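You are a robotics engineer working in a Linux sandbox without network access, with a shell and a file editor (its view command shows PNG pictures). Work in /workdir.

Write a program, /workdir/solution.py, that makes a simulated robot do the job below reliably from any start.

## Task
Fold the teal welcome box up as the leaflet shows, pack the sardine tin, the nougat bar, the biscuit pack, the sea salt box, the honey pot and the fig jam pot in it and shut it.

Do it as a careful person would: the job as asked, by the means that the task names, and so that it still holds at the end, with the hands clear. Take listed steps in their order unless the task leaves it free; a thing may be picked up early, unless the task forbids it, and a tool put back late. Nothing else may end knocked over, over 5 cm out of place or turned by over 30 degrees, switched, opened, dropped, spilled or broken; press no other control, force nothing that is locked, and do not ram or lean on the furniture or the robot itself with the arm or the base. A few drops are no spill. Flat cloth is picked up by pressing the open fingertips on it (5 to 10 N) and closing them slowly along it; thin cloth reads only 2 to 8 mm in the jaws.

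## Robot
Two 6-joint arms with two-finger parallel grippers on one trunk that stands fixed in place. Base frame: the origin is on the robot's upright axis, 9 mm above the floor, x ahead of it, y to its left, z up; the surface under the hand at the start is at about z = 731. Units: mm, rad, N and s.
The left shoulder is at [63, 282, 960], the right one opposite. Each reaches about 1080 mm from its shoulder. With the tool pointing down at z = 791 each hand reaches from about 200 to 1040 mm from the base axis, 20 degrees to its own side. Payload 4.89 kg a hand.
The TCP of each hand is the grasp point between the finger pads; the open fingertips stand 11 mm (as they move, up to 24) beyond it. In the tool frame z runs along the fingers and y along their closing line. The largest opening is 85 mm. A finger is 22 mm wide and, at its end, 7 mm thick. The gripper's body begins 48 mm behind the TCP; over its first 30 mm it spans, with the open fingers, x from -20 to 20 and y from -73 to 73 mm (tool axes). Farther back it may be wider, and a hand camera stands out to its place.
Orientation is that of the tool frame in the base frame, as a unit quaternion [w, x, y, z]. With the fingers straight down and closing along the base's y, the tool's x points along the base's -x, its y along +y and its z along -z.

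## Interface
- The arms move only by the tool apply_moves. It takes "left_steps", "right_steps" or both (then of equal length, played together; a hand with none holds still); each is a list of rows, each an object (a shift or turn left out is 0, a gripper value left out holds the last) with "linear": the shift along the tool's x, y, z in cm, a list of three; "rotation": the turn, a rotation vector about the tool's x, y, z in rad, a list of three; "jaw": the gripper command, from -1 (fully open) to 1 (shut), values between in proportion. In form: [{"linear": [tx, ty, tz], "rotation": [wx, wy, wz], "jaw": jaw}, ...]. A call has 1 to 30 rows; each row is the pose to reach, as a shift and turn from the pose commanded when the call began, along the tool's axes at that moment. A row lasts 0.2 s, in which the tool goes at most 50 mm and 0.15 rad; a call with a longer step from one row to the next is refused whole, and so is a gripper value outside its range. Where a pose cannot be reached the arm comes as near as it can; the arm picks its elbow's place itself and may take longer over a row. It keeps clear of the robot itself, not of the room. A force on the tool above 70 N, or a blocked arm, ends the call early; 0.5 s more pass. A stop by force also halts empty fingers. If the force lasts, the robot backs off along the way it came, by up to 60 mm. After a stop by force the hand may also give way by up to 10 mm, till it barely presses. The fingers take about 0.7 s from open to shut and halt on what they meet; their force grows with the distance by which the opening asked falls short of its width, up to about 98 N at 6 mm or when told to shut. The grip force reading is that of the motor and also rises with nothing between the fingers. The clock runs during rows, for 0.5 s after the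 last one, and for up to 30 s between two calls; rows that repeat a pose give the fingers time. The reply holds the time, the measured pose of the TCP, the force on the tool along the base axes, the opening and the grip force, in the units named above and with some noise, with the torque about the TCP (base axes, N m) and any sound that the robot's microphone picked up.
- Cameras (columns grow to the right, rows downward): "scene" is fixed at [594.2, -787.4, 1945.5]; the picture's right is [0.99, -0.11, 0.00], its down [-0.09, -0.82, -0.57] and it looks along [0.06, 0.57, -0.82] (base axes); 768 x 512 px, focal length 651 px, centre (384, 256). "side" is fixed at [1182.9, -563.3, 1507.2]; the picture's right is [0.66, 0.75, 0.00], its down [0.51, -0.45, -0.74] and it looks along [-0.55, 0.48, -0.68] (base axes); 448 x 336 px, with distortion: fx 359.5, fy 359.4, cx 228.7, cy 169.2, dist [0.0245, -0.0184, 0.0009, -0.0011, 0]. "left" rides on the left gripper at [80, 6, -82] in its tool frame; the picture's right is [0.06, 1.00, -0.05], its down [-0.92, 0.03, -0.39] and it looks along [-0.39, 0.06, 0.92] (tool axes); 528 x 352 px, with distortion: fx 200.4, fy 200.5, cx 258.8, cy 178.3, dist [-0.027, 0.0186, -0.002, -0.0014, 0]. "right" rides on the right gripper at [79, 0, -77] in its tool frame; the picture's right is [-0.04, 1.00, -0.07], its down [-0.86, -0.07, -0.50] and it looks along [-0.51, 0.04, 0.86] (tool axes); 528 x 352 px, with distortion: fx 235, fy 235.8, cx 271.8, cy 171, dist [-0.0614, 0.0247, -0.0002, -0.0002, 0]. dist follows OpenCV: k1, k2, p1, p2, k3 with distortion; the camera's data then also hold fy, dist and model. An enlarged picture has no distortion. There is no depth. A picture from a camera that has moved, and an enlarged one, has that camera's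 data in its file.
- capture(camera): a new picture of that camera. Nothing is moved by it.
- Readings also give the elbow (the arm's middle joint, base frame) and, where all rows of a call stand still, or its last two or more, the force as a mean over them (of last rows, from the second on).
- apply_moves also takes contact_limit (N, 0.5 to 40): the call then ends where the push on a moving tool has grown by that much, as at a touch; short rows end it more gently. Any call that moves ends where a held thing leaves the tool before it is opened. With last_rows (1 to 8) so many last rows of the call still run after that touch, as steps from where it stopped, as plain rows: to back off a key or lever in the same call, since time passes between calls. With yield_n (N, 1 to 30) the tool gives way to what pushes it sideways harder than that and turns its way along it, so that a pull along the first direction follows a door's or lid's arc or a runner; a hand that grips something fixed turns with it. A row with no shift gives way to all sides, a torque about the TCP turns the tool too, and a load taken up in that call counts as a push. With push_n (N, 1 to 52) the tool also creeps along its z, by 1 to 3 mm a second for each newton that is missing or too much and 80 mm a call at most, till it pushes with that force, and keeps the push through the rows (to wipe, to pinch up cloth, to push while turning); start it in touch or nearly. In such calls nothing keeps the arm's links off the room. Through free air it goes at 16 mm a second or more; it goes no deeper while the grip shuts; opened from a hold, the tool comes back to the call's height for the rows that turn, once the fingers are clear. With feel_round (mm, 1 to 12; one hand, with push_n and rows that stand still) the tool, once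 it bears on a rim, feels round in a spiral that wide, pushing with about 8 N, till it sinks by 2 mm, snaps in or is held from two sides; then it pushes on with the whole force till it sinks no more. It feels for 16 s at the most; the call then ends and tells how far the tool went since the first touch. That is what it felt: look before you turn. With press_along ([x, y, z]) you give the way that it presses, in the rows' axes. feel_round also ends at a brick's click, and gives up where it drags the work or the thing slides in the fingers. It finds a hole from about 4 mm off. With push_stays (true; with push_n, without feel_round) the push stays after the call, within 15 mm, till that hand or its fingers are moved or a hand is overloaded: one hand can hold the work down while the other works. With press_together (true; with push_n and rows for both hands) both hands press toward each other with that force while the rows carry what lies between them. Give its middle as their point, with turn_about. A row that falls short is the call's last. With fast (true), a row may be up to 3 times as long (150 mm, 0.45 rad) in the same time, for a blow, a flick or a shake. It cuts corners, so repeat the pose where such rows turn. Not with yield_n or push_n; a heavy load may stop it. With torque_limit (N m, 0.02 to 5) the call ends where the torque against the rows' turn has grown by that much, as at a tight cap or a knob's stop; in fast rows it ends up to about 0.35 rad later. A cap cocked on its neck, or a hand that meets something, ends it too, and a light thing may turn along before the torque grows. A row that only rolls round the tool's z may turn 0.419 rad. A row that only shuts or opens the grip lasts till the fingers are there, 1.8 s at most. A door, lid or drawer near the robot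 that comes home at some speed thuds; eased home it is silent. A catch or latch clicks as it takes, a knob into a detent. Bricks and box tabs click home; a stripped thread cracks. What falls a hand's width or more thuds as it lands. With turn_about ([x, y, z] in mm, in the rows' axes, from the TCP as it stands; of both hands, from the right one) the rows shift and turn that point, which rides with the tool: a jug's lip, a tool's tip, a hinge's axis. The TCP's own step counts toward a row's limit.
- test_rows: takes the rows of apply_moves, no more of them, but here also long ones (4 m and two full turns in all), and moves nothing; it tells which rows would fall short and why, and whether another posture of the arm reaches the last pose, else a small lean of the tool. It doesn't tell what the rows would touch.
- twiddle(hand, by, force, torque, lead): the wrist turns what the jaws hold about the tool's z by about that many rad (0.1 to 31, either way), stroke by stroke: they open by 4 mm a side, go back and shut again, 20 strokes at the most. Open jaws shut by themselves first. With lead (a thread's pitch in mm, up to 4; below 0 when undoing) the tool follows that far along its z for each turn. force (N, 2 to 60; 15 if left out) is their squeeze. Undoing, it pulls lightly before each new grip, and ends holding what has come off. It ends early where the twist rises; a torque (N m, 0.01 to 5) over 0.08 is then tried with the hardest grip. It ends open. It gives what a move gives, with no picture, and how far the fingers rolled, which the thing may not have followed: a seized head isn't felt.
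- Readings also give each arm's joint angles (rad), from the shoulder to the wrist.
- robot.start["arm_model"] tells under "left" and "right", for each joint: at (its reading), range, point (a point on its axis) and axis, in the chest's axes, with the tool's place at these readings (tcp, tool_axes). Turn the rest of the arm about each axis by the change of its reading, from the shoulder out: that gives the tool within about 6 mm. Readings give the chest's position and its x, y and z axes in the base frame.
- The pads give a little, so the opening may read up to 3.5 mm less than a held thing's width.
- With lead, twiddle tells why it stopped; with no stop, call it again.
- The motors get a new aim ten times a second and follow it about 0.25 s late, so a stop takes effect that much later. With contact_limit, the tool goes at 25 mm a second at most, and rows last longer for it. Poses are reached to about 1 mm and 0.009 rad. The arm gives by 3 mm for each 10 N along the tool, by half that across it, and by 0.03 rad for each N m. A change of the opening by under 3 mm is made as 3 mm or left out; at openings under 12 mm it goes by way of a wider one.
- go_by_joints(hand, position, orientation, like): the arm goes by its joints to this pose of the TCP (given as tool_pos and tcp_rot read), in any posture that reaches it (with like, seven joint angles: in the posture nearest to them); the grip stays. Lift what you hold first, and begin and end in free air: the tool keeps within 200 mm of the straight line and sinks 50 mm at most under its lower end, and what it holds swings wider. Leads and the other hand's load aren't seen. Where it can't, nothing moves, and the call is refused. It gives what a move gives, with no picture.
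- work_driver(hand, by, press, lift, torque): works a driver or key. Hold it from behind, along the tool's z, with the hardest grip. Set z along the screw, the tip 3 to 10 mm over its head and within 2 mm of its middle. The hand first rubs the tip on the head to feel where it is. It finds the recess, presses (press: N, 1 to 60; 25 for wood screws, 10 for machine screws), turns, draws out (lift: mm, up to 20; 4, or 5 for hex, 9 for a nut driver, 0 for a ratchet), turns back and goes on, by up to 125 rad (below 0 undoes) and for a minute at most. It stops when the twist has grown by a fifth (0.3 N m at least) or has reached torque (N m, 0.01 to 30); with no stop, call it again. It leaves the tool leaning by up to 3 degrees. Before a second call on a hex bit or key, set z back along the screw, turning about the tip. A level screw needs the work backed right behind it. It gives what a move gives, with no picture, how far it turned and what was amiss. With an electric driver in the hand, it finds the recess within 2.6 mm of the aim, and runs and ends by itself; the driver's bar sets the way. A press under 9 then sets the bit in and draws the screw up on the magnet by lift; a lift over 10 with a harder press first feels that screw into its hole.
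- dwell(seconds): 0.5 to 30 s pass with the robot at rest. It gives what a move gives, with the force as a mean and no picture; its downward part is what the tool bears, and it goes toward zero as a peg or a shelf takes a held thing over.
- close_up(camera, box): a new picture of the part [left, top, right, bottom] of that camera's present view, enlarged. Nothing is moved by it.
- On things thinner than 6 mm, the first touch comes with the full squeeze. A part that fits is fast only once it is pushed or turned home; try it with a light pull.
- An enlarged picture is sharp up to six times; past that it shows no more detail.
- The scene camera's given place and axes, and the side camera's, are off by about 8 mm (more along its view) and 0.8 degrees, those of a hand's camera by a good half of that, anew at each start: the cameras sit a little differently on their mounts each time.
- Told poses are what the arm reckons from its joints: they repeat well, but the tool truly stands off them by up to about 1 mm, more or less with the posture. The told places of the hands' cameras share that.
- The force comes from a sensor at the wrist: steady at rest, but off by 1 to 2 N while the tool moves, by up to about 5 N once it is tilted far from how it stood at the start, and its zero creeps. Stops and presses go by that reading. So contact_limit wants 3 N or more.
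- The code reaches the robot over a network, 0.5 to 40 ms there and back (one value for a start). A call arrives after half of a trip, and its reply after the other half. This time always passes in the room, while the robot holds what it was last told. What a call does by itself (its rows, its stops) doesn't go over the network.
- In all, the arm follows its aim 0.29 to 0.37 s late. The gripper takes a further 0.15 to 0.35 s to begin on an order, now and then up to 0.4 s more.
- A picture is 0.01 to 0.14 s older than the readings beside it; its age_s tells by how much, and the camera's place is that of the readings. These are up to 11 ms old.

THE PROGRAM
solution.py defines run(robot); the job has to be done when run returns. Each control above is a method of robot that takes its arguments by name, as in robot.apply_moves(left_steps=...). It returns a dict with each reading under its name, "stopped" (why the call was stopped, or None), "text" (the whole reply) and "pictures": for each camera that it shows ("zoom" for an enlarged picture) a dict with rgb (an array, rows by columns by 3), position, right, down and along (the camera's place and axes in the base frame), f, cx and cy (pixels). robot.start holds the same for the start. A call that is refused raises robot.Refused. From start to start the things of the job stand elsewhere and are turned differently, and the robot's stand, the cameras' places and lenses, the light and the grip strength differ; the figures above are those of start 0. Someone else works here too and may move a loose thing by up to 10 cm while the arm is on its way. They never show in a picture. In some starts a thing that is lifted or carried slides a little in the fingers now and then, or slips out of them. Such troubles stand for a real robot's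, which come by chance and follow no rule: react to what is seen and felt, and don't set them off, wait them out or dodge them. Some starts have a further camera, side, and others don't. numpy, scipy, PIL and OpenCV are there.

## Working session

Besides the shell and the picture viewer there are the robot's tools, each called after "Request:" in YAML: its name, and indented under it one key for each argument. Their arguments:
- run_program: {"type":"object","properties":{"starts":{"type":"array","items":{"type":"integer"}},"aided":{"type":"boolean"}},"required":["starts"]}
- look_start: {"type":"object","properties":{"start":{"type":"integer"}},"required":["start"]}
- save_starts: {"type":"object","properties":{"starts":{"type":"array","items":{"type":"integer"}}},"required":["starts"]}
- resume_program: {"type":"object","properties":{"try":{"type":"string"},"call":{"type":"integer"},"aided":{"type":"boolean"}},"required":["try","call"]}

Start 0 reads:
t: 0.0
left_tool_pos: [641.0, 297.7, 1036.1]
left_tcp_rot: [-0.001, 0.001, 1.0, 0.0]
left_wrist_force: [0.0, 0.0, 0.0]
left_torque: [0.0, 0.0, 0.0]
left_width: 85.1
left_grasp_force: 0.1
left_joint angles: [-0.021, 0.234, 0.0, 1.583, 1.815, 1.571, -0.021]
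left_elbow: [159.0, 415.0, 1373.1]
right_tool_pos: [608.0, -257.4, 1041.4]
right_tcp_rot: [0.0, 0.0, 1.0, 0.0]
right_wrist_force: [0.0, 0.0, 0.0]
right_torque: [0.0, 0.0, 0.0]
right_width: 85.1
right_grasp_force: 0.0
right_joint angles: [0.052, 0.18, 0.0, 1.635, 1.815, 1.571, 0.052]
right_elbow: [135.0, -409.0, 1378.1]
chest position: [-0.0, -0.1, 960.2]
chest axes: [[1.0, -0.0005, 0.0], [0.0005, 1.0, 0.0], [0.0, 0.0, 1.0]]
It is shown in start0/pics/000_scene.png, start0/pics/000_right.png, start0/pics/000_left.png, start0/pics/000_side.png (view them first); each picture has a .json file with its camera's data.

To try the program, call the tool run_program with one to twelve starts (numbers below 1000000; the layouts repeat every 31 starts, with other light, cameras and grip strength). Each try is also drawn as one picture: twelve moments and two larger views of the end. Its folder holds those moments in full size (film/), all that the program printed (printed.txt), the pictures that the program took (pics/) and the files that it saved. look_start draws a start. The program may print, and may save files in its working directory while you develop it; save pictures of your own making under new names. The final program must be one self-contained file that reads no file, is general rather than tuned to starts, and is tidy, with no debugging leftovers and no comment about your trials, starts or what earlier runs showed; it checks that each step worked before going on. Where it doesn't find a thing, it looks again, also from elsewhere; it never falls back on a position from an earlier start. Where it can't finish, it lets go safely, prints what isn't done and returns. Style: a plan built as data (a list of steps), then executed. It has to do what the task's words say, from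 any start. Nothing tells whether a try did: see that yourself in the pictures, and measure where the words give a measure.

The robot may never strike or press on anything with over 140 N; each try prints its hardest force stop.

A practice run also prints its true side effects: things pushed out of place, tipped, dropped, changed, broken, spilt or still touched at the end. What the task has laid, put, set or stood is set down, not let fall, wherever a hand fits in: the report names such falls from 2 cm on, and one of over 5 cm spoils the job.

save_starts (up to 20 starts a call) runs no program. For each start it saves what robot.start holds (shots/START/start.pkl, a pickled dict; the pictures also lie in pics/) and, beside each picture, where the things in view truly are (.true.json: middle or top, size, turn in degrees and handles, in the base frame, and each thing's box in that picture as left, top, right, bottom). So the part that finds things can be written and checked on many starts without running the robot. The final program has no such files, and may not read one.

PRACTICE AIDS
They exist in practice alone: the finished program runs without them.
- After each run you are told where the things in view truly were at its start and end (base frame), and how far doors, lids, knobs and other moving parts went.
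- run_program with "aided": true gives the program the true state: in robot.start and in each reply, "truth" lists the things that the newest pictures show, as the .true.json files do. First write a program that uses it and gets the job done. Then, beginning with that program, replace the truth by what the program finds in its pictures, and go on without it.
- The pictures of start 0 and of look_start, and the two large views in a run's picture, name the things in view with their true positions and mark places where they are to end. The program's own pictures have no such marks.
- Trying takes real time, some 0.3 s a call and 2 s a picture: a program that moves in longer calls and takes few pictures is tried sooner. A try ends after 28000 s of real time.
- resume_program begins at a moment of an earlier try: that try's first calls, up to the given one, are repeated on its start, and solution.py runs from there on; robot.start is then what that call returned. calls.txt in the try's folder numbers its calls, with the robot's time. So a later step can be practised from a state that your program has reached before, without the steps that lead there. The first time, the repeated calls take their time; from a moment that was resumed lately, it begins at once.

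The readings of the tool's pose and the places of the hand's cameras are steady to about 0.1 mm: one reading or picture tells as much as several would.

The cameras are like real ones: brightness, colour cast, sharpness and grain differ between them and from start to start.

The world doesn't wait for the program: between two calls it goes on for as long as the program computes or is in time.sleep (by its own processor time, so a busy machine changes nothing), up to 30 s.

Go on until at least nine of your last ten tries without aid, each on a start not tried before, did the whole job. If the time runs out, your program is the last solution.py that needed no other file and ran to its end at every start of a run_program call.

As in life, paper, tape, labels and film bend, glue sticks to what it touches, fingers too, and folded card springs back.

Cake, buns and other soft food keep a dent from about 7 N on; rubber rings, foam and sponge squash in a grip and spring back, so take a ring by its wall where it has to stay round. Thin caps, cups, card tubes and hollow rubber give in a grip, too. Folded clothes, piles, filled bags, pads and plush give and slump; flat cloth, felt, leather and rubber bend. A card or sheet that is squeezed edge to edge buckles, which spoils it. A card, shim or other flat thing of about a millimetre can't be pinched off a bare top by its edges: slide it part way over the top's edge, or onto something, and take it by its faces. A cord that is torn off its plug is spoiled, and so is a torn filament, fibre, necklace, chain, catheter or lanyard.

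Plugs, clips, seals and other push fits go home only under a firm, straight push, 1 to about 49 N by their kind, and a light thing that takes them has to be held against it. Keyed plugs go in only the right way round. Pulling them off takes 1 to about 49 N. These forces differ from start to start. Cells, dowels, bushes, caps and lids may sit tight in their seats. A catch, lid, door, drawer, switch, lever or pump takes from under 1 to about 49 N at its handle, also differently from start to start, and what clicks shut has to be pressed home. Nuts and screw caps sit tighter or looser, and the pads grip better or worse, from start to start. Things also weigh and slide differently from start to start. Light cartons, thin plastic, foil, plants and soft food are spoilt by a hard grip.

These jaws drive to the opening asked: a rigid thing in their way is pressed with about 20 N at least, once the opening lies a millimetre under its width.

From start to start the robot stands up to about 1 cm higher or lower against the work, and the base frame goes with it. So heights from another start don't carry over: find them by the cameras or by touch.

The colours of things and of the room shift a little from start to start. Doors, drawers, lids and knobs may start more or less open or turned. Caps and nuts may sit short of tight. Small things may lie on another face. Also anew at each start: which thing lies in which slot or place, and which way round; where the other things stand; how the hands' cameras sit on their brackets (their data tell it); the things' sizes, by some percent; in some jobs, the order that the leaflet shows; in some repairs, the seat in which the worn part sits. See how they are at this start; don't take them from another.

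```bash
cd /workdir; ls -laR . | head -50; cat start0/pics/*.json; nproc; free -g; python3 -c "import cv2, scipy, numpy; print(cv2.__version__, scipy.__version__, numpy.__version__)"
```

```text
.:
total 16
drwxr-xr-x  4 agent agent 4096 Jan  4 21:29 .
drwxr-xr-x 22 root  root  4096 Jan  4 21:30 ..
drwxr-xr-x  2 agent agent 4096 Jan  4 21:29 pics
drwxr-xr-x  3 agent agent 4096 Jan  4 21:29 start0

./pics:
total 8
drwxr-xr-x 2 agent agent 4096 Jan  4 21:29 .
drwxr-xr-x 4 agent agent 4096 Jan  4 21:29 ..

./start0:
total 12
drwxr-xr-x 3 agent agent 4096 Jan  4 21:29 .
drwxr-xr-x 4 agent agent 4096 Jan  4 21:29 ..
drwxr-xr-x 2 agent agent 4096 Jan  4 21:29 pics

./start0/pics:
total 1532
drwxr-xr-x 2 agent agent   4096 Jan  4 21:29 .
drwxr-xr-x 3 agent agent   4096 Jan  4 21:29 ..
-rw-r--r-- 1 agent agent    273 Jan  1  1970 000_left.json
-rw-r--r-- 1 agent agent 332639 Jan  1  1970 000_left.png
-rw-r--r-- 1 agent agent    276 Jan  1  1970 000_right.json
-rw-r--r-- 1 agent agent 276722 Jan  1  1970 000_right.png
-rw-r--r-- 1 agent agent    197 Jan  1  1970 000_scene.json
-rw-r--r-- 1 agent agent 646237 Jan  1  1970 000_scene.png
-rw-r--r-- 1 agent agent    270 Jan  1  1970 000_side.json
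-rw-r--r-- 1 agent agent 278693 Jan  1  1970 000_side.png
{"position": [561.5, 304.2, 1118.6], "right": [-0.0547, 0.9974, 0.0463], "down": [0.9192, 0.0322, 0.3925], "along": [0.3899, 0.064, -0.9186], "f": 200.4, "cx": 258.8, "cy": 178.3, "fy": 200.5, "dist": [-0.027, 0.0186, -0.002, -0.0014, 0], "model": "radial", "age_s": 0.106}{"position": [529.9, -257.1, 1118.3], "right": [0.0411, 0.9967, 0.0702], "down": [0.8615, -0.0709, 0.5027], "along": [0.506, 0.0398, -0.8616], "f": 235.0, "cx": 271.8, "cy": 171.0, "fy": 235.8, "dist": [-0.0614, 0.0247, -0.0002, -0.0002, 0], "model": "radial", "age_s": 0.105}{"position": [594.2, -787.4, 1945.5], "right": [0.9943, -0.1064, 0.0], "down": [-0.0873, -0.8159, -0.5715], "along": [0.0608, 0.5683, -0.8206], "f": 651.1, "cx": 384.0, "cy": 256.0, "age_s": 0.108}{"position": [1182.9, -563.3, 1507.2], "right": [0.6576, 0.7533, 0.0], "down": [0.51, -0.4452, -0.736], "along": [-0.5545, 0.484, -0.677], "f": 359.5, "cx": 228.7, "cy": 169.2, "fy": 359.4, "dist": [0.0245, -0.0184, 0.0009, -0.0011, 0], "model": "radial", "age_s": 0.12}2
               total        used        free      shared  buff/cache   available
Mem:               3           0           3           0           0           3
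Swap:              0           0           0
4.12.0 1.16.1 2.3.5
```

View /workdir/start0/pics/000_scene.png

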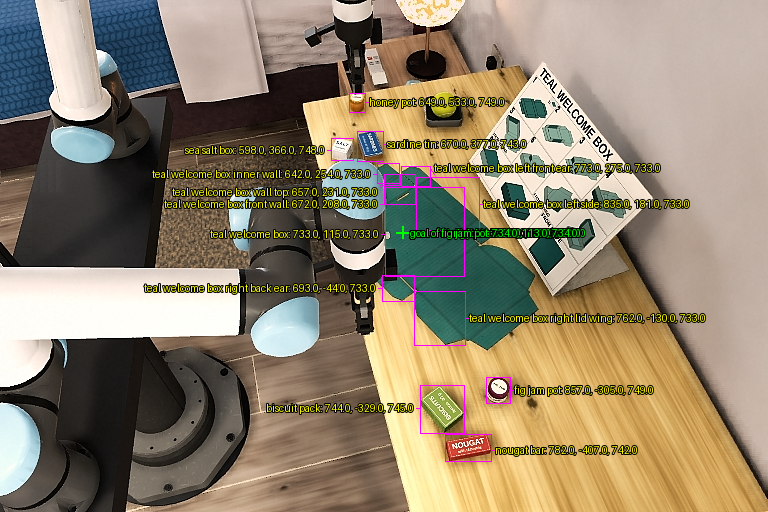

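View /workdir/start0/pics/000_right.png

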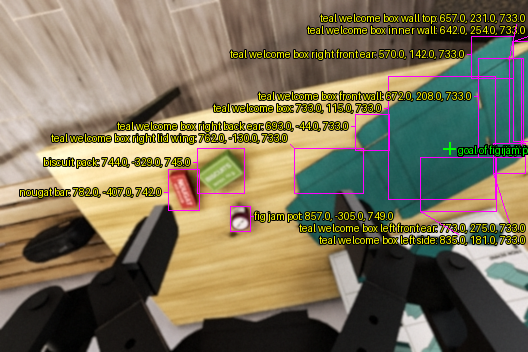

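View /workdir/start0/pics/000_left.png

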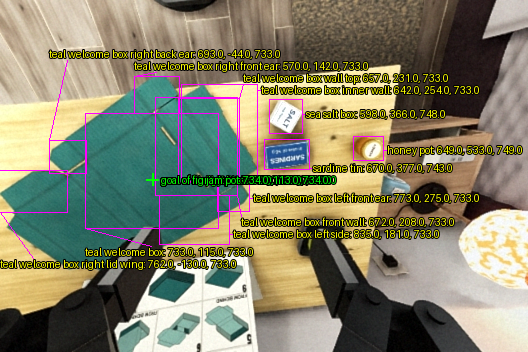

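View /workdir/start0/pics/000_side.png

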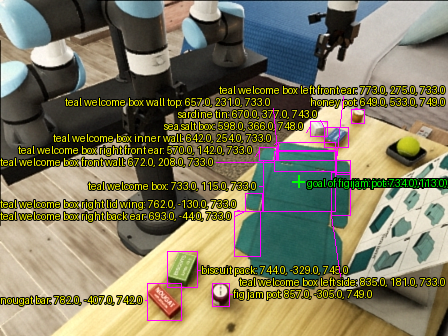

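Request:
save_starts:
  starts: [0,1,2,3,4,5,6,7,8,9,10,11,12,13,14,15,16,17,18,19]

```text
shots/0: start.pkl, pics/000_scene.true.json, pics/000_right.true.json, pics/000_left.true.json, pics/000_side.true.json
shots/1: start.pkl, pics/000_scene.true.json, pics/000_right.true.json, pics/000_left.true.json, pics/000_side.true.json
shots/2: start.pkl, pics/000_scene.true.json, pics/000_right.true.json, pics/000_left.true.json, pics/000_side.true.json
shots/3: start.pkl, pics/000_scene.true.json, pics/000_right.true.json, pics/000_left.true.json, pics/000_side.true.json
shots/4: start.pkl, pics/000_scene.true.json, pics/000_right.true.json, pics/000_left.true.json, pics/000_side.true.json
shots/5: start.pkl, pics/000_scene.true.json, pics/000_right.true.json, pics/000_left.true.json, pics/000_side.true.json
shots/6: start.pkl, pics/000_scene.true.json, pics/000_right.true.json, pics/000_left.true.json, pics/000_side.true.json
shots/7: start.pkl, pics/000_scene.true.json, pics/000_right.true.json, pics/000_left.true.json, pics/000_side.true.json
shots/8: start.pkl, pics/000_scene.true.json, pics/000_right.true.json, pics/000_left.true.json, pics/000_side.true.json
shots/9: start.pkl, pics/000_scene.true.json, pics/000_right.true.json, pics/000_left.true.json, pics/000_side.true.json
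shots/10: start.pkl, pics/000_scene.true.json, pics/000_right.true.json, pics/000_left.true.json, pics/000_side.true.json
shots/11: start.pkl, pics/000_scene.true.json, pics/000_right.true.json, pics/000_left.true.json, pics/000_side.true.json
shots/12: start.pkl, pics/000_scene.true.json, pics/000_right.true.json, pics/000_left.true.json, pics/000_side.true.json
shots/13: start.pkl, pics/000_scene.true.json, pics/000_right.true.json, pics/000_left.true.json, pics/000_side.true.json
shots/14: start.pkl, pics/000_scene.true.json, pics/000_right.true.json, pics/000_left.true.json, pics/000_side.true.json
shots/15: start.pkl, pics/000_scene.true.json, pics/000_right.true.json, pics/000_left.true.json, pics/000_side.true.json
shots/16: start.pkl, pics/000_scene.true.json, pics/000_right.true.json, pics/000_left.true.json, pics/000_side.true.json
shots/17: start.pkl, pics/000_scene.true.json, pics/000_right.true.json, pics/000_left.true.json, pics/000_side.true.json
shots/18: start.pkl, pics/000_scene.true.json, pics/000_right.true.json, pics/000_left.true.json, pics/000_side.true.json
shots/19: start.pkl, pics/000_scene.true.json, pics/000_right.true.json, pics/000_left.true.json, pics/000_side.true.json
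```

Request:
save_starts:
  starts: [20,21,22,23,24,25,26,27,28,29,30,31,32,33,34,35,36,37,38,39]

```text
shots/20: start.pkl, pics/000_scene.true.json, pics/000_right.true.json, pics/000_left.true.json, pics/000_side.true.json
shots/21: start.pkl, pics/000_scene.true.json, pics/000_right.true.json, pics/000_left.true.json, pics/000_side.true.json
shots/22: start.pkl, pics/000_scene.true.json, pics/000_right.true.json, pics/000_left.true.json, pics/000_side.true.json
shots/23: start.pkl, pics/000_scene.true.json, pics/000_right.true.json, pics/000_left.true.json, pics/000_side.true.json
shots/24: start.pkl, pics/000_scene.true.json, pics/000_right.true.json, pics/000_left.true.json, pics/000_side.true.json
shots/25: start.pkl, pics/000_scene.true.json, pics/000_right.true.json, pics/000_left.true.json, pics/000_side.true.json
shots/26: start.pkl, pics/000_scene.true.json, pics/000_right.true.json, pics/000_left.true.json, pics/000_side.true.json
shots/27: start.pkl, pics/000_scene.true.json, pics/000_right.true.json, pics/000_left.true.json, pics/000_side.true.json
shots/28: start.pkl, pics/000_scene.true.json, pics/000_right.true.json, pics/000_left.true.json, pics/000_side.true.json
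shots/29: start.pkl, pics/000_scene.true.json, pics/000_right.true.json, pics/000_left.true.json, pics/000_side.true.json
shots/30: start.pkl, pics/000_scene.true.json, pics/000_right.true.json, pics/000_left.true.json, pics/000_side.true.json
shots/31: start.pkl, pics/000_scene.true.json, pics/000_right.true.json, pics/000_left.true.json, pics/000_side.true.json
shots/32: start.pkl, pics/000_scene.true.json, pics/000_right.true.json, pics/000_left.true.json, pics/000_side.true.json
shots/33: start.pkl, pics/000_scene.true.json, pics/000_right.true.json, pics/000_left.true.json, pics/000_side.true.json
shots/34: start.pkl, pics/000_scene.true.json, pics/000_right.true.json, pics/000_left.true.json, pics/000_side.true.json
shots/35: start.pkl, pics/000_scene.true.json, pics/000_right.true.json, pics/000_left.true.json, pics/000_side.true.json
shots/36: start.pkl, pics/000_scene.true.json, pics/000_right.true.json, pics/000_left.true.json, pics/000_side.true.json
shots/37: start.pkl, pics/000_scene.true.json, pics/000_right.true.json, pics/000_left.true.json, pics/000_side.true.json
shots/38: start.pkl, pics/000_scene.true.json, pics/000_right.true.json, pics/000_left.true.json, pics/000_side.true.json
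shots/39: start.pkl, pics/000_scene.true.json, pics/000_right.true.json, pics/000_left.true.json, pics/000_side.true.json
```

```bash
cd /workdir; ls shots/0/pics; cat shots/0/pics/000_scene.true.json; echo; cat shots/0/pics/000_side.true.json; python3 -c "
import pickle
s=pickle.load(open('shots/0/start.pkl','rb'))
for k,v in s.items():
    if k=='pictures': 
        for c,p in v.items(): print(c,{a:(b if a!='rgb' else b.shape) for a,b in p.items()})
    else: print(k,v)
"
```

```text
000_left.json
000_left.png
000_left.true.json
000_right.json
000_right.png
000_right.true.json
000_scene.json
000_scene.png
000_scene.true.json
000_side.json
000_side.png
000_side.true.json
{"time_s": 0.0, "things": [{"name": "teal welcome box", "centre": [733.0, 115.0, 733.0], "size": [193.0, 173.0, 3.0], "yaw": -147.0, "tilt": 0, "foot_top_z": [731.0, 734.0], "box": [385, 187, 464, 276]}, {"name": "sardine tin", "centre": [670.0, 377.0, 743.0], "size": [85.0, 49.0, 23.0], "yaw": -80.0, "tilt": 0, "foot_top_z": [731.0, 754.0], "box": [357, 131, 383, 161]}, {"name": "teal welcome box inside", "top": [734.0, 113.0, 734.0], "size": [166.0, 136.0], "yaw": -147.0}, {"name": "nougat bar", "centre": [782.0, -407.0, 742.0], "size": [78.0, 31.0, 22.0], "yaw": 5.0, "tilt": 0, "foot_top_z": [731.0, 753.0], "box": [445, 434, 491, 461]}, {"name": "biscuit pack", "centre": [744.0, -329.0, 745.0], "size": [71.0, 48.0, 28.0], "yaw": 122.0, "tilt": 0, "foot_top_z": [731.0, 759.0], "box": [420, 385, 464, 433]}, {"name": "sea salt box", "centre": [598.0, 366.0, 748.0], "size": [42.0, 42.0, 33.0], "yaw": -25.0, "tilt": 0, "foot_top_z": [731.0, 764.0], "box": [331, 138, 353, 160]}, {"name": "honey pot", "centre": [649.0, 533.0, 749.0], "size": [40.0, 40.0, 36.0], "yaw": 168.0, "tilt": 0, "foot_top_z": [731.0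, 767.0], "box": [349, 93, 365, 112]}, {"name": "fig jam pot", "centre": [857.0, -305.0, 749.0], "size": [40.0, 40.0, 36.0], "yaw": -38.0, "tilt": 0, "foot_top_z": [731.0, 767.0], "box": [486, 377, 510, 403]}, {"name": "teal welcome box inner wall", "centre": [642.0, 254.0, 733.0], "handles": [[633.0, 267.0, 733.0]], "moves": "turns", "axis": [0.84, 0.55, 0.0], "pivot": [655.0, 234.0, 733.0], "now": -0.0, "shut_open": [90.0, 0.0], "box": [377, 163, 399, 183]}, {"name": "teal welcome box wall top", "centre": [657.0, 231.0, 733.0], "moves": "turns", "axis": [0.84, 0.55, 0.0], "pivot": [659.0, 228.0, 733.0], "now": -0.0, "shut_open": [90.0, 0.0], "box": [384, 174, 400, 185]}, {"name": "teal welcome box front wall", "centre": [672.0, 208.0, 733.0], "moves": "turns", "axis": [0.84, 0.55, 0.0], "pivot": [686.0, 187.0, 733.0], "now": -0.0, "shut_open": [90.0, 0.0], "box": [384, 174, 415, 204]}, {"name": "teal welcome box left front ear", "centre": [773.0, 275.0, 733.0], "handles": [[752.0, 289.0, 733.0]], "moves": "turns", "axis": [0.84, 0.55, 0.0], "pivot": [789.0, 251.0, 733.0], "now": -0.0, "shut_open": [90.0, 0.0], "box": [401, 166, 430, 186]}, {"name": "teal welcome box right front ear", "centre": [570.0, 142.0, 733.0], "handles": [[561.0, 164.0, 733.0]], "moves": "turns", "axis": [0.84, 0.55, 0.0], "pivot": [586.0, 117.0, 733.0], "now": -0.0, "shut_open": [90.0, 0.0]}, {"name": "teal welcome box right lid wing", "centre": [762.0, -130.0, 733.0], "handles": [[756.0, -147.0, 733.0]], "moves": "turns", "axis": [-0.55, 0.84, 0.0], "pivot": [776.0, -117.0, 733.0], "now": 0.0, "shut_open": [90.0, 0.0], "box": [414, 291, 465, 345]}, {"name": "teal welcome box left side", "centre": [835.0, 181.0, 733.0], "moves": "turns", "axis": [0.55, -0.84, 0.0], "pivot": [814.0, 168.0, 733.0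], "now": 0.0, "shut_open": [90.0, 0.0], "box": [416, 177, 479, 230]}, {"name": "teal welcome box right back ear", "centre": [693.0, -44.0, 733.0], "handles": [[708.0, -59.0, 733.0]], "moves": "turns", "axis": [-0.84, -0.55, 0.0], "pivot": [677.0, -22.0, 733.0], "now": 0.0, "shut_open": [90.0, 0.0], "box": [382, 275, 414, 301]}]}
{"time_s": 0.0, "things": [{"name": "teal welcome box", "centre": [733.0, 115.0, 733.0], "size": [193.0, 173.0, 3.0], "yaw": -147.0, "tilt": 0, "foot_top_z": [731.0, 734.0], "box": [263, 160, 335, 211]}, {"name": "sardine tin", "centre": [670.0, 377.0, 743.0], "size": [85.0, 49.0, 23.0], "yaw": -80.0, "tilt": 0, "foot_top_z": [731.0, 754.0], "box": [324, 127, 348, 147]}, {"name": "teal welcome box inside", "top": [734.0, 113.0, 734.0], "size": [166.0, 136.0], "yaw": -147.0}, {"name": "nougat bar", "centre": [782.0, -407.0, 742.0], "size": [78.0, 31.0, 22.0], "yaw": 5.0, "tilt": 0, "foot_top_z": [731.0, 753.0], "box": [147, 283, 181, 320]}, {"name": "biscuit pack", "centre": [744.0, -329.0, 745.0], "size": [71.0, 48.0, 28.0], "yaw": 122.0, "tilt": 0, "foot_top_z": [731.0, 759.0], "box": [167, 251, 197, 287]}, {"name": "sea salt box", "centre": [598.0, 366.0, 748.0], "size": [42.0, 42.0, 33.0], "yaw": -25.0, "tilt": 0, "foot_top_z": [731.0, 764.0], "box": [310, 121, 327, 136]}, {"name": "honey pot", "centre": [649.0, 533.0, 749.0], "size": [40.0, 40.0, 36.0], "yaw": 168.0, "tilt": 0, "foot_top_z": [731.0, 767.0], "box": [351, 109, 364, 123]}, {"name": "fig jam pot", "centre": [857.0, -305.0, 749.0], "size": [40.0, 40.0, 36.0], "yaw": -38.0, "tilt": 0, "foot_top_z": [731.0, 767.0], "box": [212, 283, 229, 306]}, {"name": "teal welcome box inner wall", "centre": [642.0, 254.0, 733.0], "handles": [[633.0, 267.0, 733.0]], "moves": "turns", "axis": [0.84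, 0.55, 0.0], "pivot": [655.0, 234.0, 733.0], "now": -0.0, "shut_open": [90.0, 0.0], "box": [278, 142, 335, 160]}, {"name": "teal welcome box wall top", "centre": [657.0, 231.0, 733.0], "moves": "turns", "axis": [0.84, 0.55, 0.0], "pivot": [659.0, 228.0, 733.0], "now": -0.0, "shut_open": [90.0, 0.0], "box": [277, 150, 335, 160]}, {"name": "teal welcome box front wall", "centre": [672.0, 208.0, 733.0], "moves": "turns", "axis": [0.84, 0.55, 0.0], "pivot": [686.0, 187.0, 733.0], "now": -0.0, "shut_open": [90.0, 0.0], "box": [274, 151, 336, 171]}, {"name": "teal welcome box left front ear", "centre": [773.0, 275.0, 733.0], "handles": [[752.0, 289.0, 733.0]], "moves": "turns", "axis": [0.84, 0.55, 0.0], "pivot": [789.0, 251.0, 733.0], "now": -0.0, "shut_open": [90.0, 0.0], "box": [336, 160, 350, 174]}, {"name": "teal welcome box right front ear", "centre": [570.0, 142.0, 733.0], "handles": [[561.0, 164.0, 733.0]], "moves": "turns", "axis": [0.84, 0.55, 0.0], "pivot": [586.0, 117.0, 733.0], "now": -0.0, "shut_open": [90.0, 0.0], "box": [259, 147, 276, 160]}, {"name": "teal welcome box right lid wing", "centre": [762.0, -130.0, 733.0], "handles": [[756.0, -147.0, 733.0]], "moves": "turns", "axis": [-0.55, 0.84, 0.0], "pivot": [776.0, -117.0, 733.0], "now": 0.0, "shut_open": [90.0, 0.0], "box": [234, 211, 260, 256]}, {"name": "teal welcome box left side", "centre": [835.0, 181.0, 733.0], "moves": "turns", "axis": [0.55, -0.84, 0.0], "pivot": [814.0, 168.0, 733.0], "now": 0.0, "shut_open": [90.0, 0.0], "box": [331, 172, 350, 215]}, {"name": "teal welcome box right back ear", "centre": [693.0, -44.0, 733.0], "handles": [[708.0, -59.0, 733.0]], "moves": "turns", "axis": [-0.84, -0.55, 0.0], "pivot": [677.0, -22.0, 733.0], "now": 0.0, "shut_open": [90.0, 0.0], "box": [245, 193, 262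, 211]}]}stopped None
text t: 0.0
left_tool_pos: [641.0, 297.7, 1036.1]
left_tcp_rot: [-0.001, 0.001, 1.0, 0.0]
left_wrist_force: [0.0, 0.0, 0.0]
left_torque: [0.0, 0.0, 0.0]
left_width: 85.1
left_grasp_force: 0.1
left_joint angles: [-0.021, 0.234, 0.0, 1.583, 1.815, 1.571, -0.021]
left_elbow: [159.0, 415.0, 1373.1]
right_tool_pos: [608.0, -257.4, 1041.4]
right_tcp_rot: [0.0, 0.0, 1.0, 0.0]
right_wrist_force: [0.0, 0.0, 0.0]
right_torque: [0.0, 0.0, 0.0]
right_width: 85.1
right_grasp_force: 0.0
right_joint angles: [0.052, 0.18, 0.0, 1.635, 1.815, 1.571, 0.052]
right_elbow: [135.0, -409.0, 1378.1]
chest position: [-0.0, -0.1, 960.2]
chest axes: [[1.0, -0.0005, 0.0], [0.0005, 1.0, 0.0], [0.0, 0.0, 1.0]]
t 0.0
left_tool_pos [641.0, 297.7, 1036.1]
left_tcp_rot [-0.001, 0.001, 1.0, 0.0]
left_wrist_force [0.0, 0.0, 0.0]
left_torque [0.0, 0.0, 0.0]
left_width 85.1
left_grasp_force 0.1
left_joint angles [-0.021, 0.234, 0.0, 1.583, 1.815, 1.571, -0.021]
left_elbow [159.0, 415.0, 1373.1]
right_tool_pos [608.0, -257.4, 1041.4]
right_tcp_rot [0.0, 0.0, 1.0, 0.0]
right_wrist_force [0.0, 0.0, 0.0]
right_torque [0.0, 0.0, 0.0]
right_width 85.1
right_grasp_force 0.0
right_joint angles [0.052, 0.18, 0.0, 1.635, 1.815, 1.571, 0.052]
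right_elbow [135.0, -409.0, 1378.1]
chest position [-0.0, -0.1, 960.2]
chest axes [[1.0, -0.0005, 0.0], [0.0005, 1.0, 0.0], [0.0, 0.0, 1.0]]
scene {'position': array([ 594.2, -787.4, 1945.5]), 'right': array([ 0.9943, -0.1064,  0.    ]), 'down': array([-0.0873, -0.8159, -0.5715]), 'along': array([ 0.0608,  0.5683, -0.8206]), 'f': 651.1, 'cx': 384.0, 'cy': 256.0, 'age_s': 0.108, 'rgb': (512, 768, 3)}
right {'position': array([ 529.9, -257.1, 1118.3]), 'right': array([0.0411, 0.9967, 0.0702]), 'down': array([ 0.8615, -0.0709,  0.5027]), 'along': array([ 0.506 ,  0.0398, -0.8616]), 'f': 235.0, 'cx': 271.8, 'cy': 171.0, 'fy': 235.8, 'dist': array([-0.0614,  0.0247, -0.0002, -0.0002,  0.    ]), 'model': 'radial', 'age_s': 0.105, 'rgb': (352, 528, 3)}
left {'position': array([ 561.5,  304.2, 1118.6]), 'right': array([-0.0547,  0.9974,  0.0463]), 'down': array([0.9192, 0.0322, 0.3925]), 'along': array([ 0.3899,  0.064 , -0.9186]), 'f': 200.4, 'cx': 258.8, 'cy': 178.3, 'fy': 200.5, 'dist': array([-0.027 ,  0.0186, -0.002 , -0.0014,  0.    ]), 'model': 'radial', 'age_s': 0.106, 'rgb': (352, 528, 3)}
side {'position': array([1182.9, -563.3, 1507.2]), 'right': array([0.6576, 0.7533, 0.    ]), 'down': array([ 0.51  , -0.4452, -0.736 ]), 'along': array([-0.5545,  0.484 , -0.677 ]), 'f': 359.5, 'cx': 228.7, 'cy': 169.2, 'fy': 359.4, 'dist': array([ 0.0245, -0.0184,  0.0009, -0.0011,  0.    ]), 'model': 'radial', 'age_s': 0.12, 'rgb': (336, 448, 3)}
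arm_model {'left': {'at': [-0.02042, 0.23405, 0.0, 1.58232, 1.81514, 1.57149, -0.02094], 'range': [[-2.96706, 2.96706], [-1.65806, 1.95477], [0.0, 0.0], [0.03491, 2.86234], [-1.15192, 4.76475], [-2.96706, 2.96706], [-3.05433, 3.05433]], 'point': [[60.0, 420.0, 0.0], [62.8, 282.0, 0.0], [62.8, 282.0, 0.0], [158.7, 415.0, 413.4], [538.8, 422.8, 318.1], [541.4, 295.8, 318.1], [641.3, 297.9, 218.0]], 'axis': [[0.0, 0.0, -1.0], [-0.0204, 0.9998, 0.0], [0.0, 0.0, 0.0], [-0.0204, 0.9998, 0.0], [0.0204, -0.9998, 0.0], [0.9998, 0.0204, -0.0012], [0.0012, -0.0006, 1.0]], 'slides': [False, False, False, False, False, False, False], 'tcp': [641.1, 298.0, 76.0], 'tool_axes': [[-1.0, 0.0005, 0.0012], [0.0005, 1.0, 0.0006], [-0.0012, 0.0006, -1.0]]}, 'right': {'at': [0.05288, 0.1789, 0.0, 1.63607, 1.81444, 1.57097, 0.05253], 'range': [[-2.96706, 2.96706], [-1.65806, 1.95477], [0.0, 0.0], [0.03491, 2.86234], [-1.15192, 4.76475], [-2.96706, 2.96706], [-3.05433, 3.05433]], 'point': [[60.0, -420.0, 0.0], [52.7, -282.2, 0.0], [52.7, -282.2, 0.0], [135.2, -409.0, 418.2], [515.0, -388.9, 323.4], [508.3, -262.1, 323.4], [608.1, -256.9, 223.4]], 'axis': [[0.0, 0.0, 1.0], [-0.0528, 0.9986, 0.0], [0.0, 0.0, 0.0], [-0.0528, 0.9986, 0.0], [0.0528, -0.9986, 0.0], [-0.9986, -0.0528, 0.0006], [-0.0006, -0.0002, -1.0]], 'slides': [False, False, False, False, False, False, False], 'tcp': [608.0, -256.9, 81.3], 'tool_axes': [[-1.0, -0.0004, 0.0006], [-0.0004, 1.0, -0.0002], [-0.0006, -0.0002, -1.0]]}}
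```

```bash
cd /workdir; cat > tools_truth.py <<'E'
import json,glob,numpy as np
def truth(s):
    T={}
    for f in sorted(glob.glob(f'/workdir/shots/{s}/pics/*.true.json')):
        for t in json.load(open(f))['things']:
            T.setdefault(t['name'],t)
    return T
E
python3 -c "
from tools_truth import *
import pickle
for s in range(40):
    T=truth(s)
    st=pickle.load(open(f'shots/{s}/start.pkl','rb'))
    b=T['teal welcome box']; i=T.get('teal welcome box inside')
    print(s,b['centre'],b['size'],b['yaw'],i and i['size'],len(T), list(st['pictures']), st['pictures']['scene']['position'])
names=set()
for s in range(40): names|=set(truth(s))
print(sorted(names))
for s in range(40):
    T=truth(s)
    print(s,' | '.join('%s %s %s %d'%(n[:4],[int(x) for x in T[n]['centre'][:2]],[int(x) for x in T[n]['size']],T[n]['yaw']) if n in T else n+' -' for n in ['sardine tin','nougat bar','biscuit pack','sea salt box','honey pot','fig jam pot']))
"
python3 -c "
from PIL import Image
for k in range(4):
    im=Image.new('RGB',(768*3,512*3))
    for i in range(9):
        im.paste(Image.open(f'shots/{k*9+i}/pics/000_scene.png'),(768*(i%3),512*(i//3)))
    im.resize((1920,1280)).save(f'pics/m{k}.png')
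"
```

```text
0 [733.0, 115.0, 733.0] [193.0, 173.0, 3.0] -147.0 [166.0, 136.0] 16 ['scene', 'right', 'left', 'side'] [ 594.2 -787.4 1945.5]
1 [829.0, -92.0, 733.0] [193.0, 173.0, 3.0] 148.0 [166.0, 136.0] 16 ['scene', 'right', 'left', 'side'] [ 636.2  720.1 1925.1]
2 [808.0, -146.0, 735.0] [193.0, 173.0, 3.0] 156.0 [166.0, 136.0] 16 ['scene', 'right', 'left', 'side'] [ -490.  -1022.1  1785.9]
3 [773.0, 15.0, 735.0] [193.0, 173.0, 3.0] 176.0 [166.0, 136.0] 16 ['scene', 'right', 'left', 'side'] [ 885.3  700.2 1504. ]
4 [764.0, 84.0, 747.0] [193.0, 173.0, 3.0] 171.0 [166.0, 136.0] 16 ['scene', 'right', 'left', 'side'] [1097.  -577.8 1453.8]
5 [798.0, 41.0, 742.0] [193.0, 173.0, 3.0] 169.0 [166.0, 136.0] 16 ['scene', 'right', 'left', 'side'] [ 252.7  626.  1411.2]
6 [718.0, 176.0, 736.0] [193.0, 173.0, 3.0] -166.0 [166.0, 136.0] 16 ['scene', 'right', 'left', 'side'] [ 707.2  856.  1481. ]
7 [767.0, 137.0, 751.0] [193.0, 173.0, 3.0] -168.0 [166.0, 136.0] 13 ['scene', 'right', 'left', 'side'] [ 491.3  965.  1514.4]
8 [766.0, 94.0, 743.0] [193.0, 173.0, 3.0] 165.0 [166.0, 136.0] 16 ['scene', 'right', 'left', 'side'] [1056.3  614.4 1553.2]
9 [772.0, 17.0, 740.0] [193.0, 173.0, 3.0] 175.0 [166.0, 136.0] 16 ['scene', 'right', 'left', 'side'] [ 309.4 -581.1 1762.6]
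10 [760.0, 6.0, 733.0] [193.0, 173.0, 3.0] 180.0 [166.0, 136.0] 16 ['scene', 'right', 'left', 'side'] [1043.3  500.4 1664.6]
11 [718.0, 46.0, 747.0] [193.0, 173.0, 3.0] 161.0 [166.0, 136.0] 16 ['scene', 'right', 'left', 'side'] [ 937.3 -588.4 1553.1]
12 [787.0, 23.0, 745.0] [193.0, 173.0, 3.0] 163.0 [166.0, 136.0] 16 ['scene', 'right', 'left', 'side'] [ 598.1  533.  1630.1]
13 [711.0, 33.0, 740.0] [193.0, 173.0, 3.0] -177.0 [166.0, 136.0] 16 ['scene', 'right', 'left', 'side'] [ 505.7 -987.6 1979.3]
14 [749.0, 105.0, 749.0] [193.0, 173.0, 3.0] -176.0 [166.0, 136.0] 16 ['scene', 'right', 'left', 'side'] [ 479.2  723.8 1550.5]
15 [795.0, 68.0, 748.0] [193.0, 173.0, 3.0] -174.0 [166.0, 136.0] 16 ['scene', 'right', 'left', 'side'] [ 519.8  667.3 1624.1]
16 [736.0, -135.0, 736.0] [193.0, 173.0, 3.0] 176.0 [166.0, 136.0] 16 ['scene', 'right', 'left', 'side'] [ 976.7  374.3 1599.8]
17 [778.0, 126.0, 744.0] [193.0, 173.0, 3.0] -176.0 [166.0, 136.0] 16 ['scene', 'right', 'left', 'side'] [1156.4 -954.  1656. ]
18 [778.0, 162.0, 739.0] [193.0, 173.0, 3.0] 160.0 [166.0, 136.0] 16 ['scene', 'right', 'left', 'side'] [ 405.2 -759.8 1478.3]
19 [816.0, -23.0, 741.0] [193.0, 173.0, 3.0] 178.0 [166.0, 136.0] 16 ['scene', 'right', 'left', 'side'] [ 198.2 -974.9 2201.3]
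20 [779.0, 130.0, 741.0] [193.0, 173.0, 3.0] -166.0 [166.0, 136.0] 14 ['scene', 'right', 'left', 'side'] [ 542.1 -873.2 1532.5]
21 [785.0, 39.0, 740.0] [193.0, 173.0, 3.0] 150.0 [166.0, 136.0] 16 ['scene', 'right', 'left', 'side'] [ 194.2 -880.6 2220.2]
22 [816.0, -71.0, 744.0] [193.0, 173.0, 3.0] 154.0 [166.0, 136.0] 15 ['scene', 'right', 'left', 'side'] [ 397.4  703.  1732.1]
23 [792.0, 16.0, 751.0] [193.0, 173.0, 3.0] -169.0 [166.0, 136.0] 16 ['scene', 'right', 'left', 'side'] [ 561.9 -815.8 1986.6]
24 [814.0, 162.0, 748.0] [193.0, 173.0, 3.0] 176.0 [166.0, 136.0] 16 ['scene', 'right', 'left', 'side'] [ 655.  1055.  1425.3]
25 [707.0, 32.0, 732.0] [193.0, 173.0, 3.0] -176.0 [166.0, 136.0] 16 ['scene', 'right', 'left', 'side'] [ 987.1  626.1 1629.9]
26 [768.0, 155.0, 749.0] [193.0, 173.0, 3.0] -167.0 [166.0, 136.0] 16 ['scene', 'right', 'left', 'side'] [ 638.  -484.4 1638.9]
27 [730.0, -182.0, 733.0] [193.0, 173.0, 3.0] 159.0 [166.0, 136.0] 16 ['scene', 'right', 'left', 'side'] [1101.7  149.2 1682.1]
28 [757.0, 243.0, 739.0] [193.0, 173.0, 3.0] 172.0 [166.0, 136.0] 16 ['scene', 'right', 'left', 'side'] [ 616.  -606.3 1443. ]
29 [826.0, -82.0, 741.0] [193.0, 173.0, 3.0] 136.0 [166.0, 136.0] 16 ['scene', 'right', 'left', 'side'] [1037.7  500.4 1603. ]
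30 [778.0, -50.0, 739.0] [193.0, 173.0, 3.0] 175.0 [166.0, 136.0] 14 ['scene', 'right', 'left', 'side'] [  204.8 -1444.8  2013.4]
31 [733.0, 115.0, 733.0] [193.0, 173.0, 3.0] -147.0 [166.0, 136.0] 16 ['scene', 'right', 'left', 'side'] [ 625.7 -516.4 1713.7]
32 [829.0, -92.0, 733.0] [193.0, 173.0, 3.0] 148.0 [166.0, 136.0] 16 ['scene', 'right', 'left', 'side'] [ 768.2  713.9 1424.2]
33 [808.0, -146.0, 735.0] [193.0, 173.0, 3.0] 156.0 [166.0, 136.0] 16 ['scene', 'right', 'left', 'side'] [ -518.4 -1013.8  1754.1]
34 [773.0, 15.0, 735.0] [193.0, 173.0, 3.0] 176.0 [166.0, 136.0] 16 ['scene', 'right', 'left', 'side'] [ 990.7  810.5 1867.7]
35 [764.0, 84.0, 747.0] [193.0, 173.0, 3.0] 171.0 [166.0, 136.0] 15 ['scene', 'right', 'left', 'side'] [ 484.7 -627.9 1837.8]
36 [798.0, 41.0, 742.0] [193.0, 173.0, 3.0] 169.0 [166.0, 136.0] 16 ['scene', 'right', 'left', 'side'] [ 538.3  541.6 1651.2]
37 [718.0, 176.0, 736.0] [193.0, 173.0, 3.0] -166.0 [166.0, 136.0] 16 ['scene', 'right', 'left', 'side'] [ 850.2 -493.7 1705.7]
38 [767.0, 137.0, 751.0] [193.0, 173.0, 3.0] -168.0 [166.0, 136.0] 8 ['scene', 'right', 'left', 'side'] [ 333.6  761.2 1779.2]
39 [766.0, 94.0, 743.0] [193.0, 173.0, 3.0] 165.0 [166.0, 136.0] 16 ['scene', 'right', 'left', 'side'] [ 432.1 -467.7 1683.6]
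['biscuit pack', 'fig jam pot', 'grey lost property dish', 'honey pot', 'nougat bar', 'sardine tin', 'sea salt box', 'teal welcome box', 'teal welcome box back wall', 'teal welcome box front wall', 'teal welcome box inner wall', 'teal welcome box inside', 'teal welcome box left back ear', 'teal welcome box left front ear', 'teal welcome box left lid wing', 'teal welcome box left side', 'teal welcome box lid', 'teal welcome box lid flap', 'teal welcome box right back ear', 'teal welcome box right front ear', 'teal welcome box right lid wing', 'teal welcome box right side', 'teal welcome box wall top', 'tennis ball']
0 sard [670, 377] [85, 49, 23] -80 | noug [782, -407] [78, 31, 22] 5 | bisc [744, -329] [71, 48, 28] 122 | sea  [598, 366] [42, 42, 33] -25 | hone [649, 533] [40, 40, 36] 168 | fig  [857, -305] [40, 40, 36] -38
1 sard [986, 96] [80, 47, 23] 2 | noug [752, -493] [75, 30, 24] -93 | bisc [956, -416] [66, 44, 32] -106 | sea  [795, 147] [40, 40, 33] -81 | hone [650, -486] [43, 43, 39] 134 | fig  [793, 305] [43, 43, 39] -52
2 sard [874, -613] [83, 49, 21] 110 | noug [921, 161] [76, 30, 22] -59 | bisc [729, -582] [63, 42, 29] -106 | sea  [767, 254] [43, 43, 32] -18 | hone [733, 169] [44, 44, 39] 155 | fig  [641, -576] [44, 44, 39] 116
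3 sard [731, 343] [87, 51, 20] -148 | noug [684, -384] [86, 34, 21] 159 | bisc [628, -458] [63, 42, 29] -87 | sea  [874, -385] [43, 43, 33] 2 | hone [627, 311] [39, 39, 38] 121 | fig  [748, 432] [39, 39, 38] 50
4 sard [898, -282] [76, 45, 21] 58 | noug [664, 416] [81, 32, 23] 2 | bisc [985, -238] [66, 44, 31] 97 | sea  [675, 497] [42, 42, 34] 66 | hone [699, -348] [41, 41, 35] -169 | fig  [763, 455] [41, 41, 35] 164
5 sard [810, -365] [83, 49, 23] -141 | noug [700, -348] [76, 31, 23] -55 | bisc [795, -507] [62, 41, 29] -29 | sea  [732, 326] [41, 41, 35] -52 | hone [947, 237] [42, 42, 39] 71 | fig  [739, 406] [42, 42, 39] 61
6 sard [953, -217] [79, 46, 23] -134 | noug [862, -396] [81, 33, 21] -3 | bisc [753, -229] [71, 47, 29] 75 | sea  [709, 551] [44, 44, 34] -16 | hone [631, 445] [43, 43, 35] -144 | fig  [579, 370] [43, 43, 35] -96
7 sard [714, 361] [80, 47, 23] -15 | noug [697, -356] [78, 31, 23] 28 | bisc [828, 496] [63, 42, 32] 28 | sea  [921, -230] [41, 41, 32] -29 | hone [837, -313] [41, 41, 39] 2 | fig  [877, 403] [41, 41, 39] 139
8 sard [1032, 308] [83, 49, 23] -3 | noug [881, -466] [76, 31, 22] 13 | bisc [845, 335] [63, 42, 31] 149 | sea  [922, -155] [45, 45, 33] 169 | hone [795, 427] [42, 42, 37] -42 | fig  [652, -294] [42, 42, 37] -98
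9 sard [690, 272] [84, 49, 21] 71 | noug [921, -416] [83, 33, 22] 34 | bisc [1007, -448] [66, 44, 29] -17 | sea  [799, -402] [45, 45, 34] 175 | hone [813, 264] [41, 41, 39] 157 | fig  [655, 383] [41, 41, 39] 93
10 sard [836, 305] [80, 47, 21] -91 | noug [695, 248] [82, 33, 23] 127 | bisc [903, -340] [62, 41, 32] 139 | sea  [716, 444] [44, 44, 33] -52 | hone [818, -356] [42, 42, 37] 1 | fig  [713, -361] [42, 42, 37] -112
11 sard [975, -193] [80, 47, 22] 29 | noug [738, -381] [77, 31, 23] 39 | bisc [616, 556] [63, 42, 30] 8 | sea  [924, -318] [43, 43, 31] 158 | hone [577, 396] [44, 44, 35] -145 | fig  [865, 409] [44, 44, 35] 156
12 sard [740, -367] [84, 49, 23] -17 | noug [630, -375] [75, 30, 24] -140 | bisc [736, 294] [63, 42, 31] -6 | sea  [847, 332] [39, 39, 34] -23 | hone [821, 241] [42, 42, 36] 21 | fig  [986, -350] [42, 42, 36] -27
13 sard [1054, -274] [83, 49, 23] 179 | noug [750, 278] [86, 34, 21] 88 | bisc [780, -466] [66, 44, 30] 120 | sea  [948, -241] [40, 40, 36] -77 | hone [706, 401] [45, 45, 40] 107 | fig  [630, 349] [45, 45, 40] -138
14 sard [617, 453] [84, 49, 23] 1 | noug [774, -381] [84, 34, 21] 84 | bisc [697, -303] [62, 41, 30] -132 | sea  [637, 350] [41, 41, 31] 73 | hone [715, 443] [40, 40, 38] -165 | fig  [987, -278] [40, 40, 38] 8
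15 sard [704, 375] [76, 45, 22] 153 | noug [676, 459] [85, 34, 23] 39 | bisc [864, -306] [63, 42, 29] 139 | sea  [671, -268] [39, 39, 32] 60 | hone [654, 295] [42, 42, 39] -164 | fig  [712, -417] [42, 42, 39] -1
16 sard [601, -516] [80, 47, 22] -57 | noug [803, 115] [79, 31, 24] -80 | bisc [680, 99] [63, 42, 30] -136 | sea  [625, -715] [45, 45, 32] 103 | hone [674, 240] [40, 40, 36] -146 | fig  [797, -654] [40, 40, 36] -18
17 sard [900, 379] [84, 49, 23] -19 | noug [718, -267] [77, 31, 21] 80 | bisc [827, -394] [69, 46, 29] -50 | sea  [851, -319] [45, 45, 35] -31 | hone [679, 403] [42, 42, 38] -87 | fig  [810, 518] [42, 42, 38] -12
18 sard [844, -202] [79, 46, 23] -152 | noug [730, -438] [75, 30, 20] -45 | bisc [868, 479] [62, 41, 31] 99 | sea  [721, -284] [40, 40, 33] 38 | hone [676, 384] [42, 42, 35] -97 | fig  [692, 474] [42, 42, 35] -155
19 sard [754, -429] [80, 47, 21] 56 | noug [852, 351] [77, 31, 24] -97 | bisc [971, -387] [61, 41, 29] -66 | sea  [784, 457] [44, 44, 37] -87 | hone [1078, -278] [44, 44, 37] 135 | fig  [912, 477] [44, 44, 37] -153
20 sard [790, 516] [87, 51, 22] -79 | noug [793, -280] [81, 32, 23] 115 | bisc [639, 468] [64, 43, 29] 64 | sea  [968, -224] [40, 40, 31] -113 | hone [1062, -92] [45, 45, 38] 160 | fig  [769, 602] [45, 45, 38] 131
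21 sard [863, 371] [82, 48, 24] 117 | noug [879, -450] [77, 31, 23] 178 | bisc [664, -371] [64, 43, 29] -5 | sea  [781, 419] [42, 42, 32] 139 | hone [678, 306] [44, 44, 36] -38 | fig  [869, -339] [44, 44, 36] 39
22 sard [879, -403] [88, 52, 21] -174 | noug [862, 201] [82, 33, 22] -107 | bisc [846, -617] [66, 44, 30] 32 | sea  [753, 232] [42, 42, 35] 8 | hone [831, 361] [41, 41, 37] 23 | fig  [772, -512] [41, 41, 37] -26
23 sard [656, 371] [89, 52, 23] 58 | noug [767, -368] [79, 32, 22] -54 | bisc [986, -459] [68, 45, 32] -98 | sea  [925, -393] [43, 43, 36] -116 | hone [577, 401] [41, 41, 39] -11 | fig  [634, 196] [41, 41, 39] 41
24 sard [811, 483] [79, 46, 21] 103 | noug [813, -259] [84, 34, 22] 79 | bisc [704, -193] [62, 41, 29] -22 | sea  [901, 437] [44, 44, 33] -5 | hone [711, -373] [41, 41, 36] -128 | fig  [916, 529] [41, 41, 36] 157
25 sard [760, -360] [81, 47, 20] -141 | noug [767, 297] [87, 35, 22] -6 | bisc [797, 452] [64, 43, 29] -113 | sea  [1085, -361] [40, 40, 35] 103 | hone [634, 328] [39, 39, 35] 140 | fig  [984, -231] [39, 39, 35] 126
26 sard [589, 590] [83, 49, 22] 2 | noug [713, -276] [80, 32, 24] 22 | bisc [804, -240] [63, 42, 30] -159 | sea  [715, 479] [44, 44, 34] -158 | hone [560, 445] [40, 40, 38] -102 | fig  [659, -150] [40, 40, 38] 64
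27 sard [784, 74] [77, 45, 21] -95 | noug [793, -607] [86, 34, 24] 136 | bisc [690, -691] [62, 41, 28] -25 | sea  [879, 216] [40, 40, 32] -107 | hone [755, 157] [42, 42, 35] 110 | fig  [598, -553] [42, 42, 35] 56
28 sard [854, -138] [87, 51, 21] -119 | noug [801, -236] [83, 33, 22] 1 | bisc [732, 497] [64, 43, 31] -62 | sea  [648, 603] [44, 44, 33] -99 | hone [618, 404] [43, 43, 36] -155 | fig  [721, -238] [43, 43, 36] -177
29 sard [749, -461] [82, 48, 21] 32 | noug [659, -557] [77, 31, 23] 23 | bisc [801, 197] [69, 46, 30] 145 | sea  [861, 263] [40, 40, 32] -89 | hone [1051, 257] [39, 39, 37] 176 | fig  [750, -650] [39, 39, 37] 122
30 sard [800, 429] [79, 46, 22] 159 | noug [771, -523] [81, 33, 22] 104 | bisc [751, 279] [70, 47, 29] 141 | sea  [935, -401] [41, 41, 33] 16 | hone [1006, -387] [43, 43, 35] -9 | fig  [690, 336] [43, 43, 35] -156
31 sard [670, 377] [85, 49, 23] -80 | noug [782, -407] [78, 31, 22] 5 | bisc [744, -329] [71, 48, 28] 122 | sea  [598, 366] [42, 42, 33] -25 | hone [649, 533] [40, 40, 36] 168 | fig  [857, -305] [40, 40, 36] -38
32 sard [986, 96] [80, 47, 23] 2 | noug [752, -493] [75, 30, 24] -93 | bisc [956, -416] [66, 44, 32] -106 | sea  [796, 147] [40, 40, 33] -81 | hone [650, -486] [43, 43, 39] 134 | fig  [793, 305] [43, 43, 39] -52
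33 sard [874, -613] [83, 49, 21] 110 | noug [921, 161] [76, 30, 22] -59 | bisc [729, -582] [63, 42, 29] -106 | sea  [767, 254] [43, 43, 32] -18 | hone [733, 169] [44, 44, 39] 155 | fig  [641, -576] [44, 44, 39] 116
34 sard [731, 343] [87, 51, 20] -148 | noug [684, -384] [86, 34, 21] 159 | bisc [628, -458] [63, 42, 29] -87 | sea  [874, -385] [43, 43, 33] 2 | hone [627, 311] [39, 39, 38] 121 | fig  [748, 432] [39, 39, 38] 50
35 sard [898, -282] [76, 45, 21] 58 | noug [664, 416] [81, 32, 23] 2 | bisc [985, -238] [66, 44, 31] 97 | sea  [675, 497] [42, 42, 34] 66 | hone [699, -348] [41, 41, 35] -169 | fig  [763, 455] [41, 41, 35] 164
36 sard [810, -365] [83, 49, 23] -141 | noug [700, -348] [76, 31, 23] -55 | bisc [795, -507] [62, 41, 29] -29 | sea  [732, 326] [41, 41, 35] -52 | hone [947, 237] [42, 42, 39] 71 | fig  [739, 407] [42, 42, 39] 61
37 sard [953, -217] [79, 46, 23] -134 | noug [862, -396] [81, 33, 21] -3 | bisc [753, -229] [71, 47, 29] 75 | sea  [709, 551] [44, 44, 34] -16 | hone [631, 445] [43, 43, 35] -144 | fig  [579, 370] [43, 43, 35] -96
38 sard [714, 361] [80, 47, 23] -15 | noug [697, -356] [78, 31, 23] 28 | bisc [828, 496] [63, 42, 32] 28 | sea  [921, -230] [41, 41, 32] -29 | hone [837, -313] [41, 41, 39] 2 | fig  [877, 403] [41, 41, 39] 139
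39 sard [1032, 308] [83, 49, 23] -3 | noug [881, -466] [76, 31, 22] 13 | bisc [845, 335] [63, 42, 31] 149 | sea  [922, -155] [45, 45, 33] 169 | hone [795, 427] [42, 42, 37] -42 | fig  [652, -294] [42, 42, 37] -98
```

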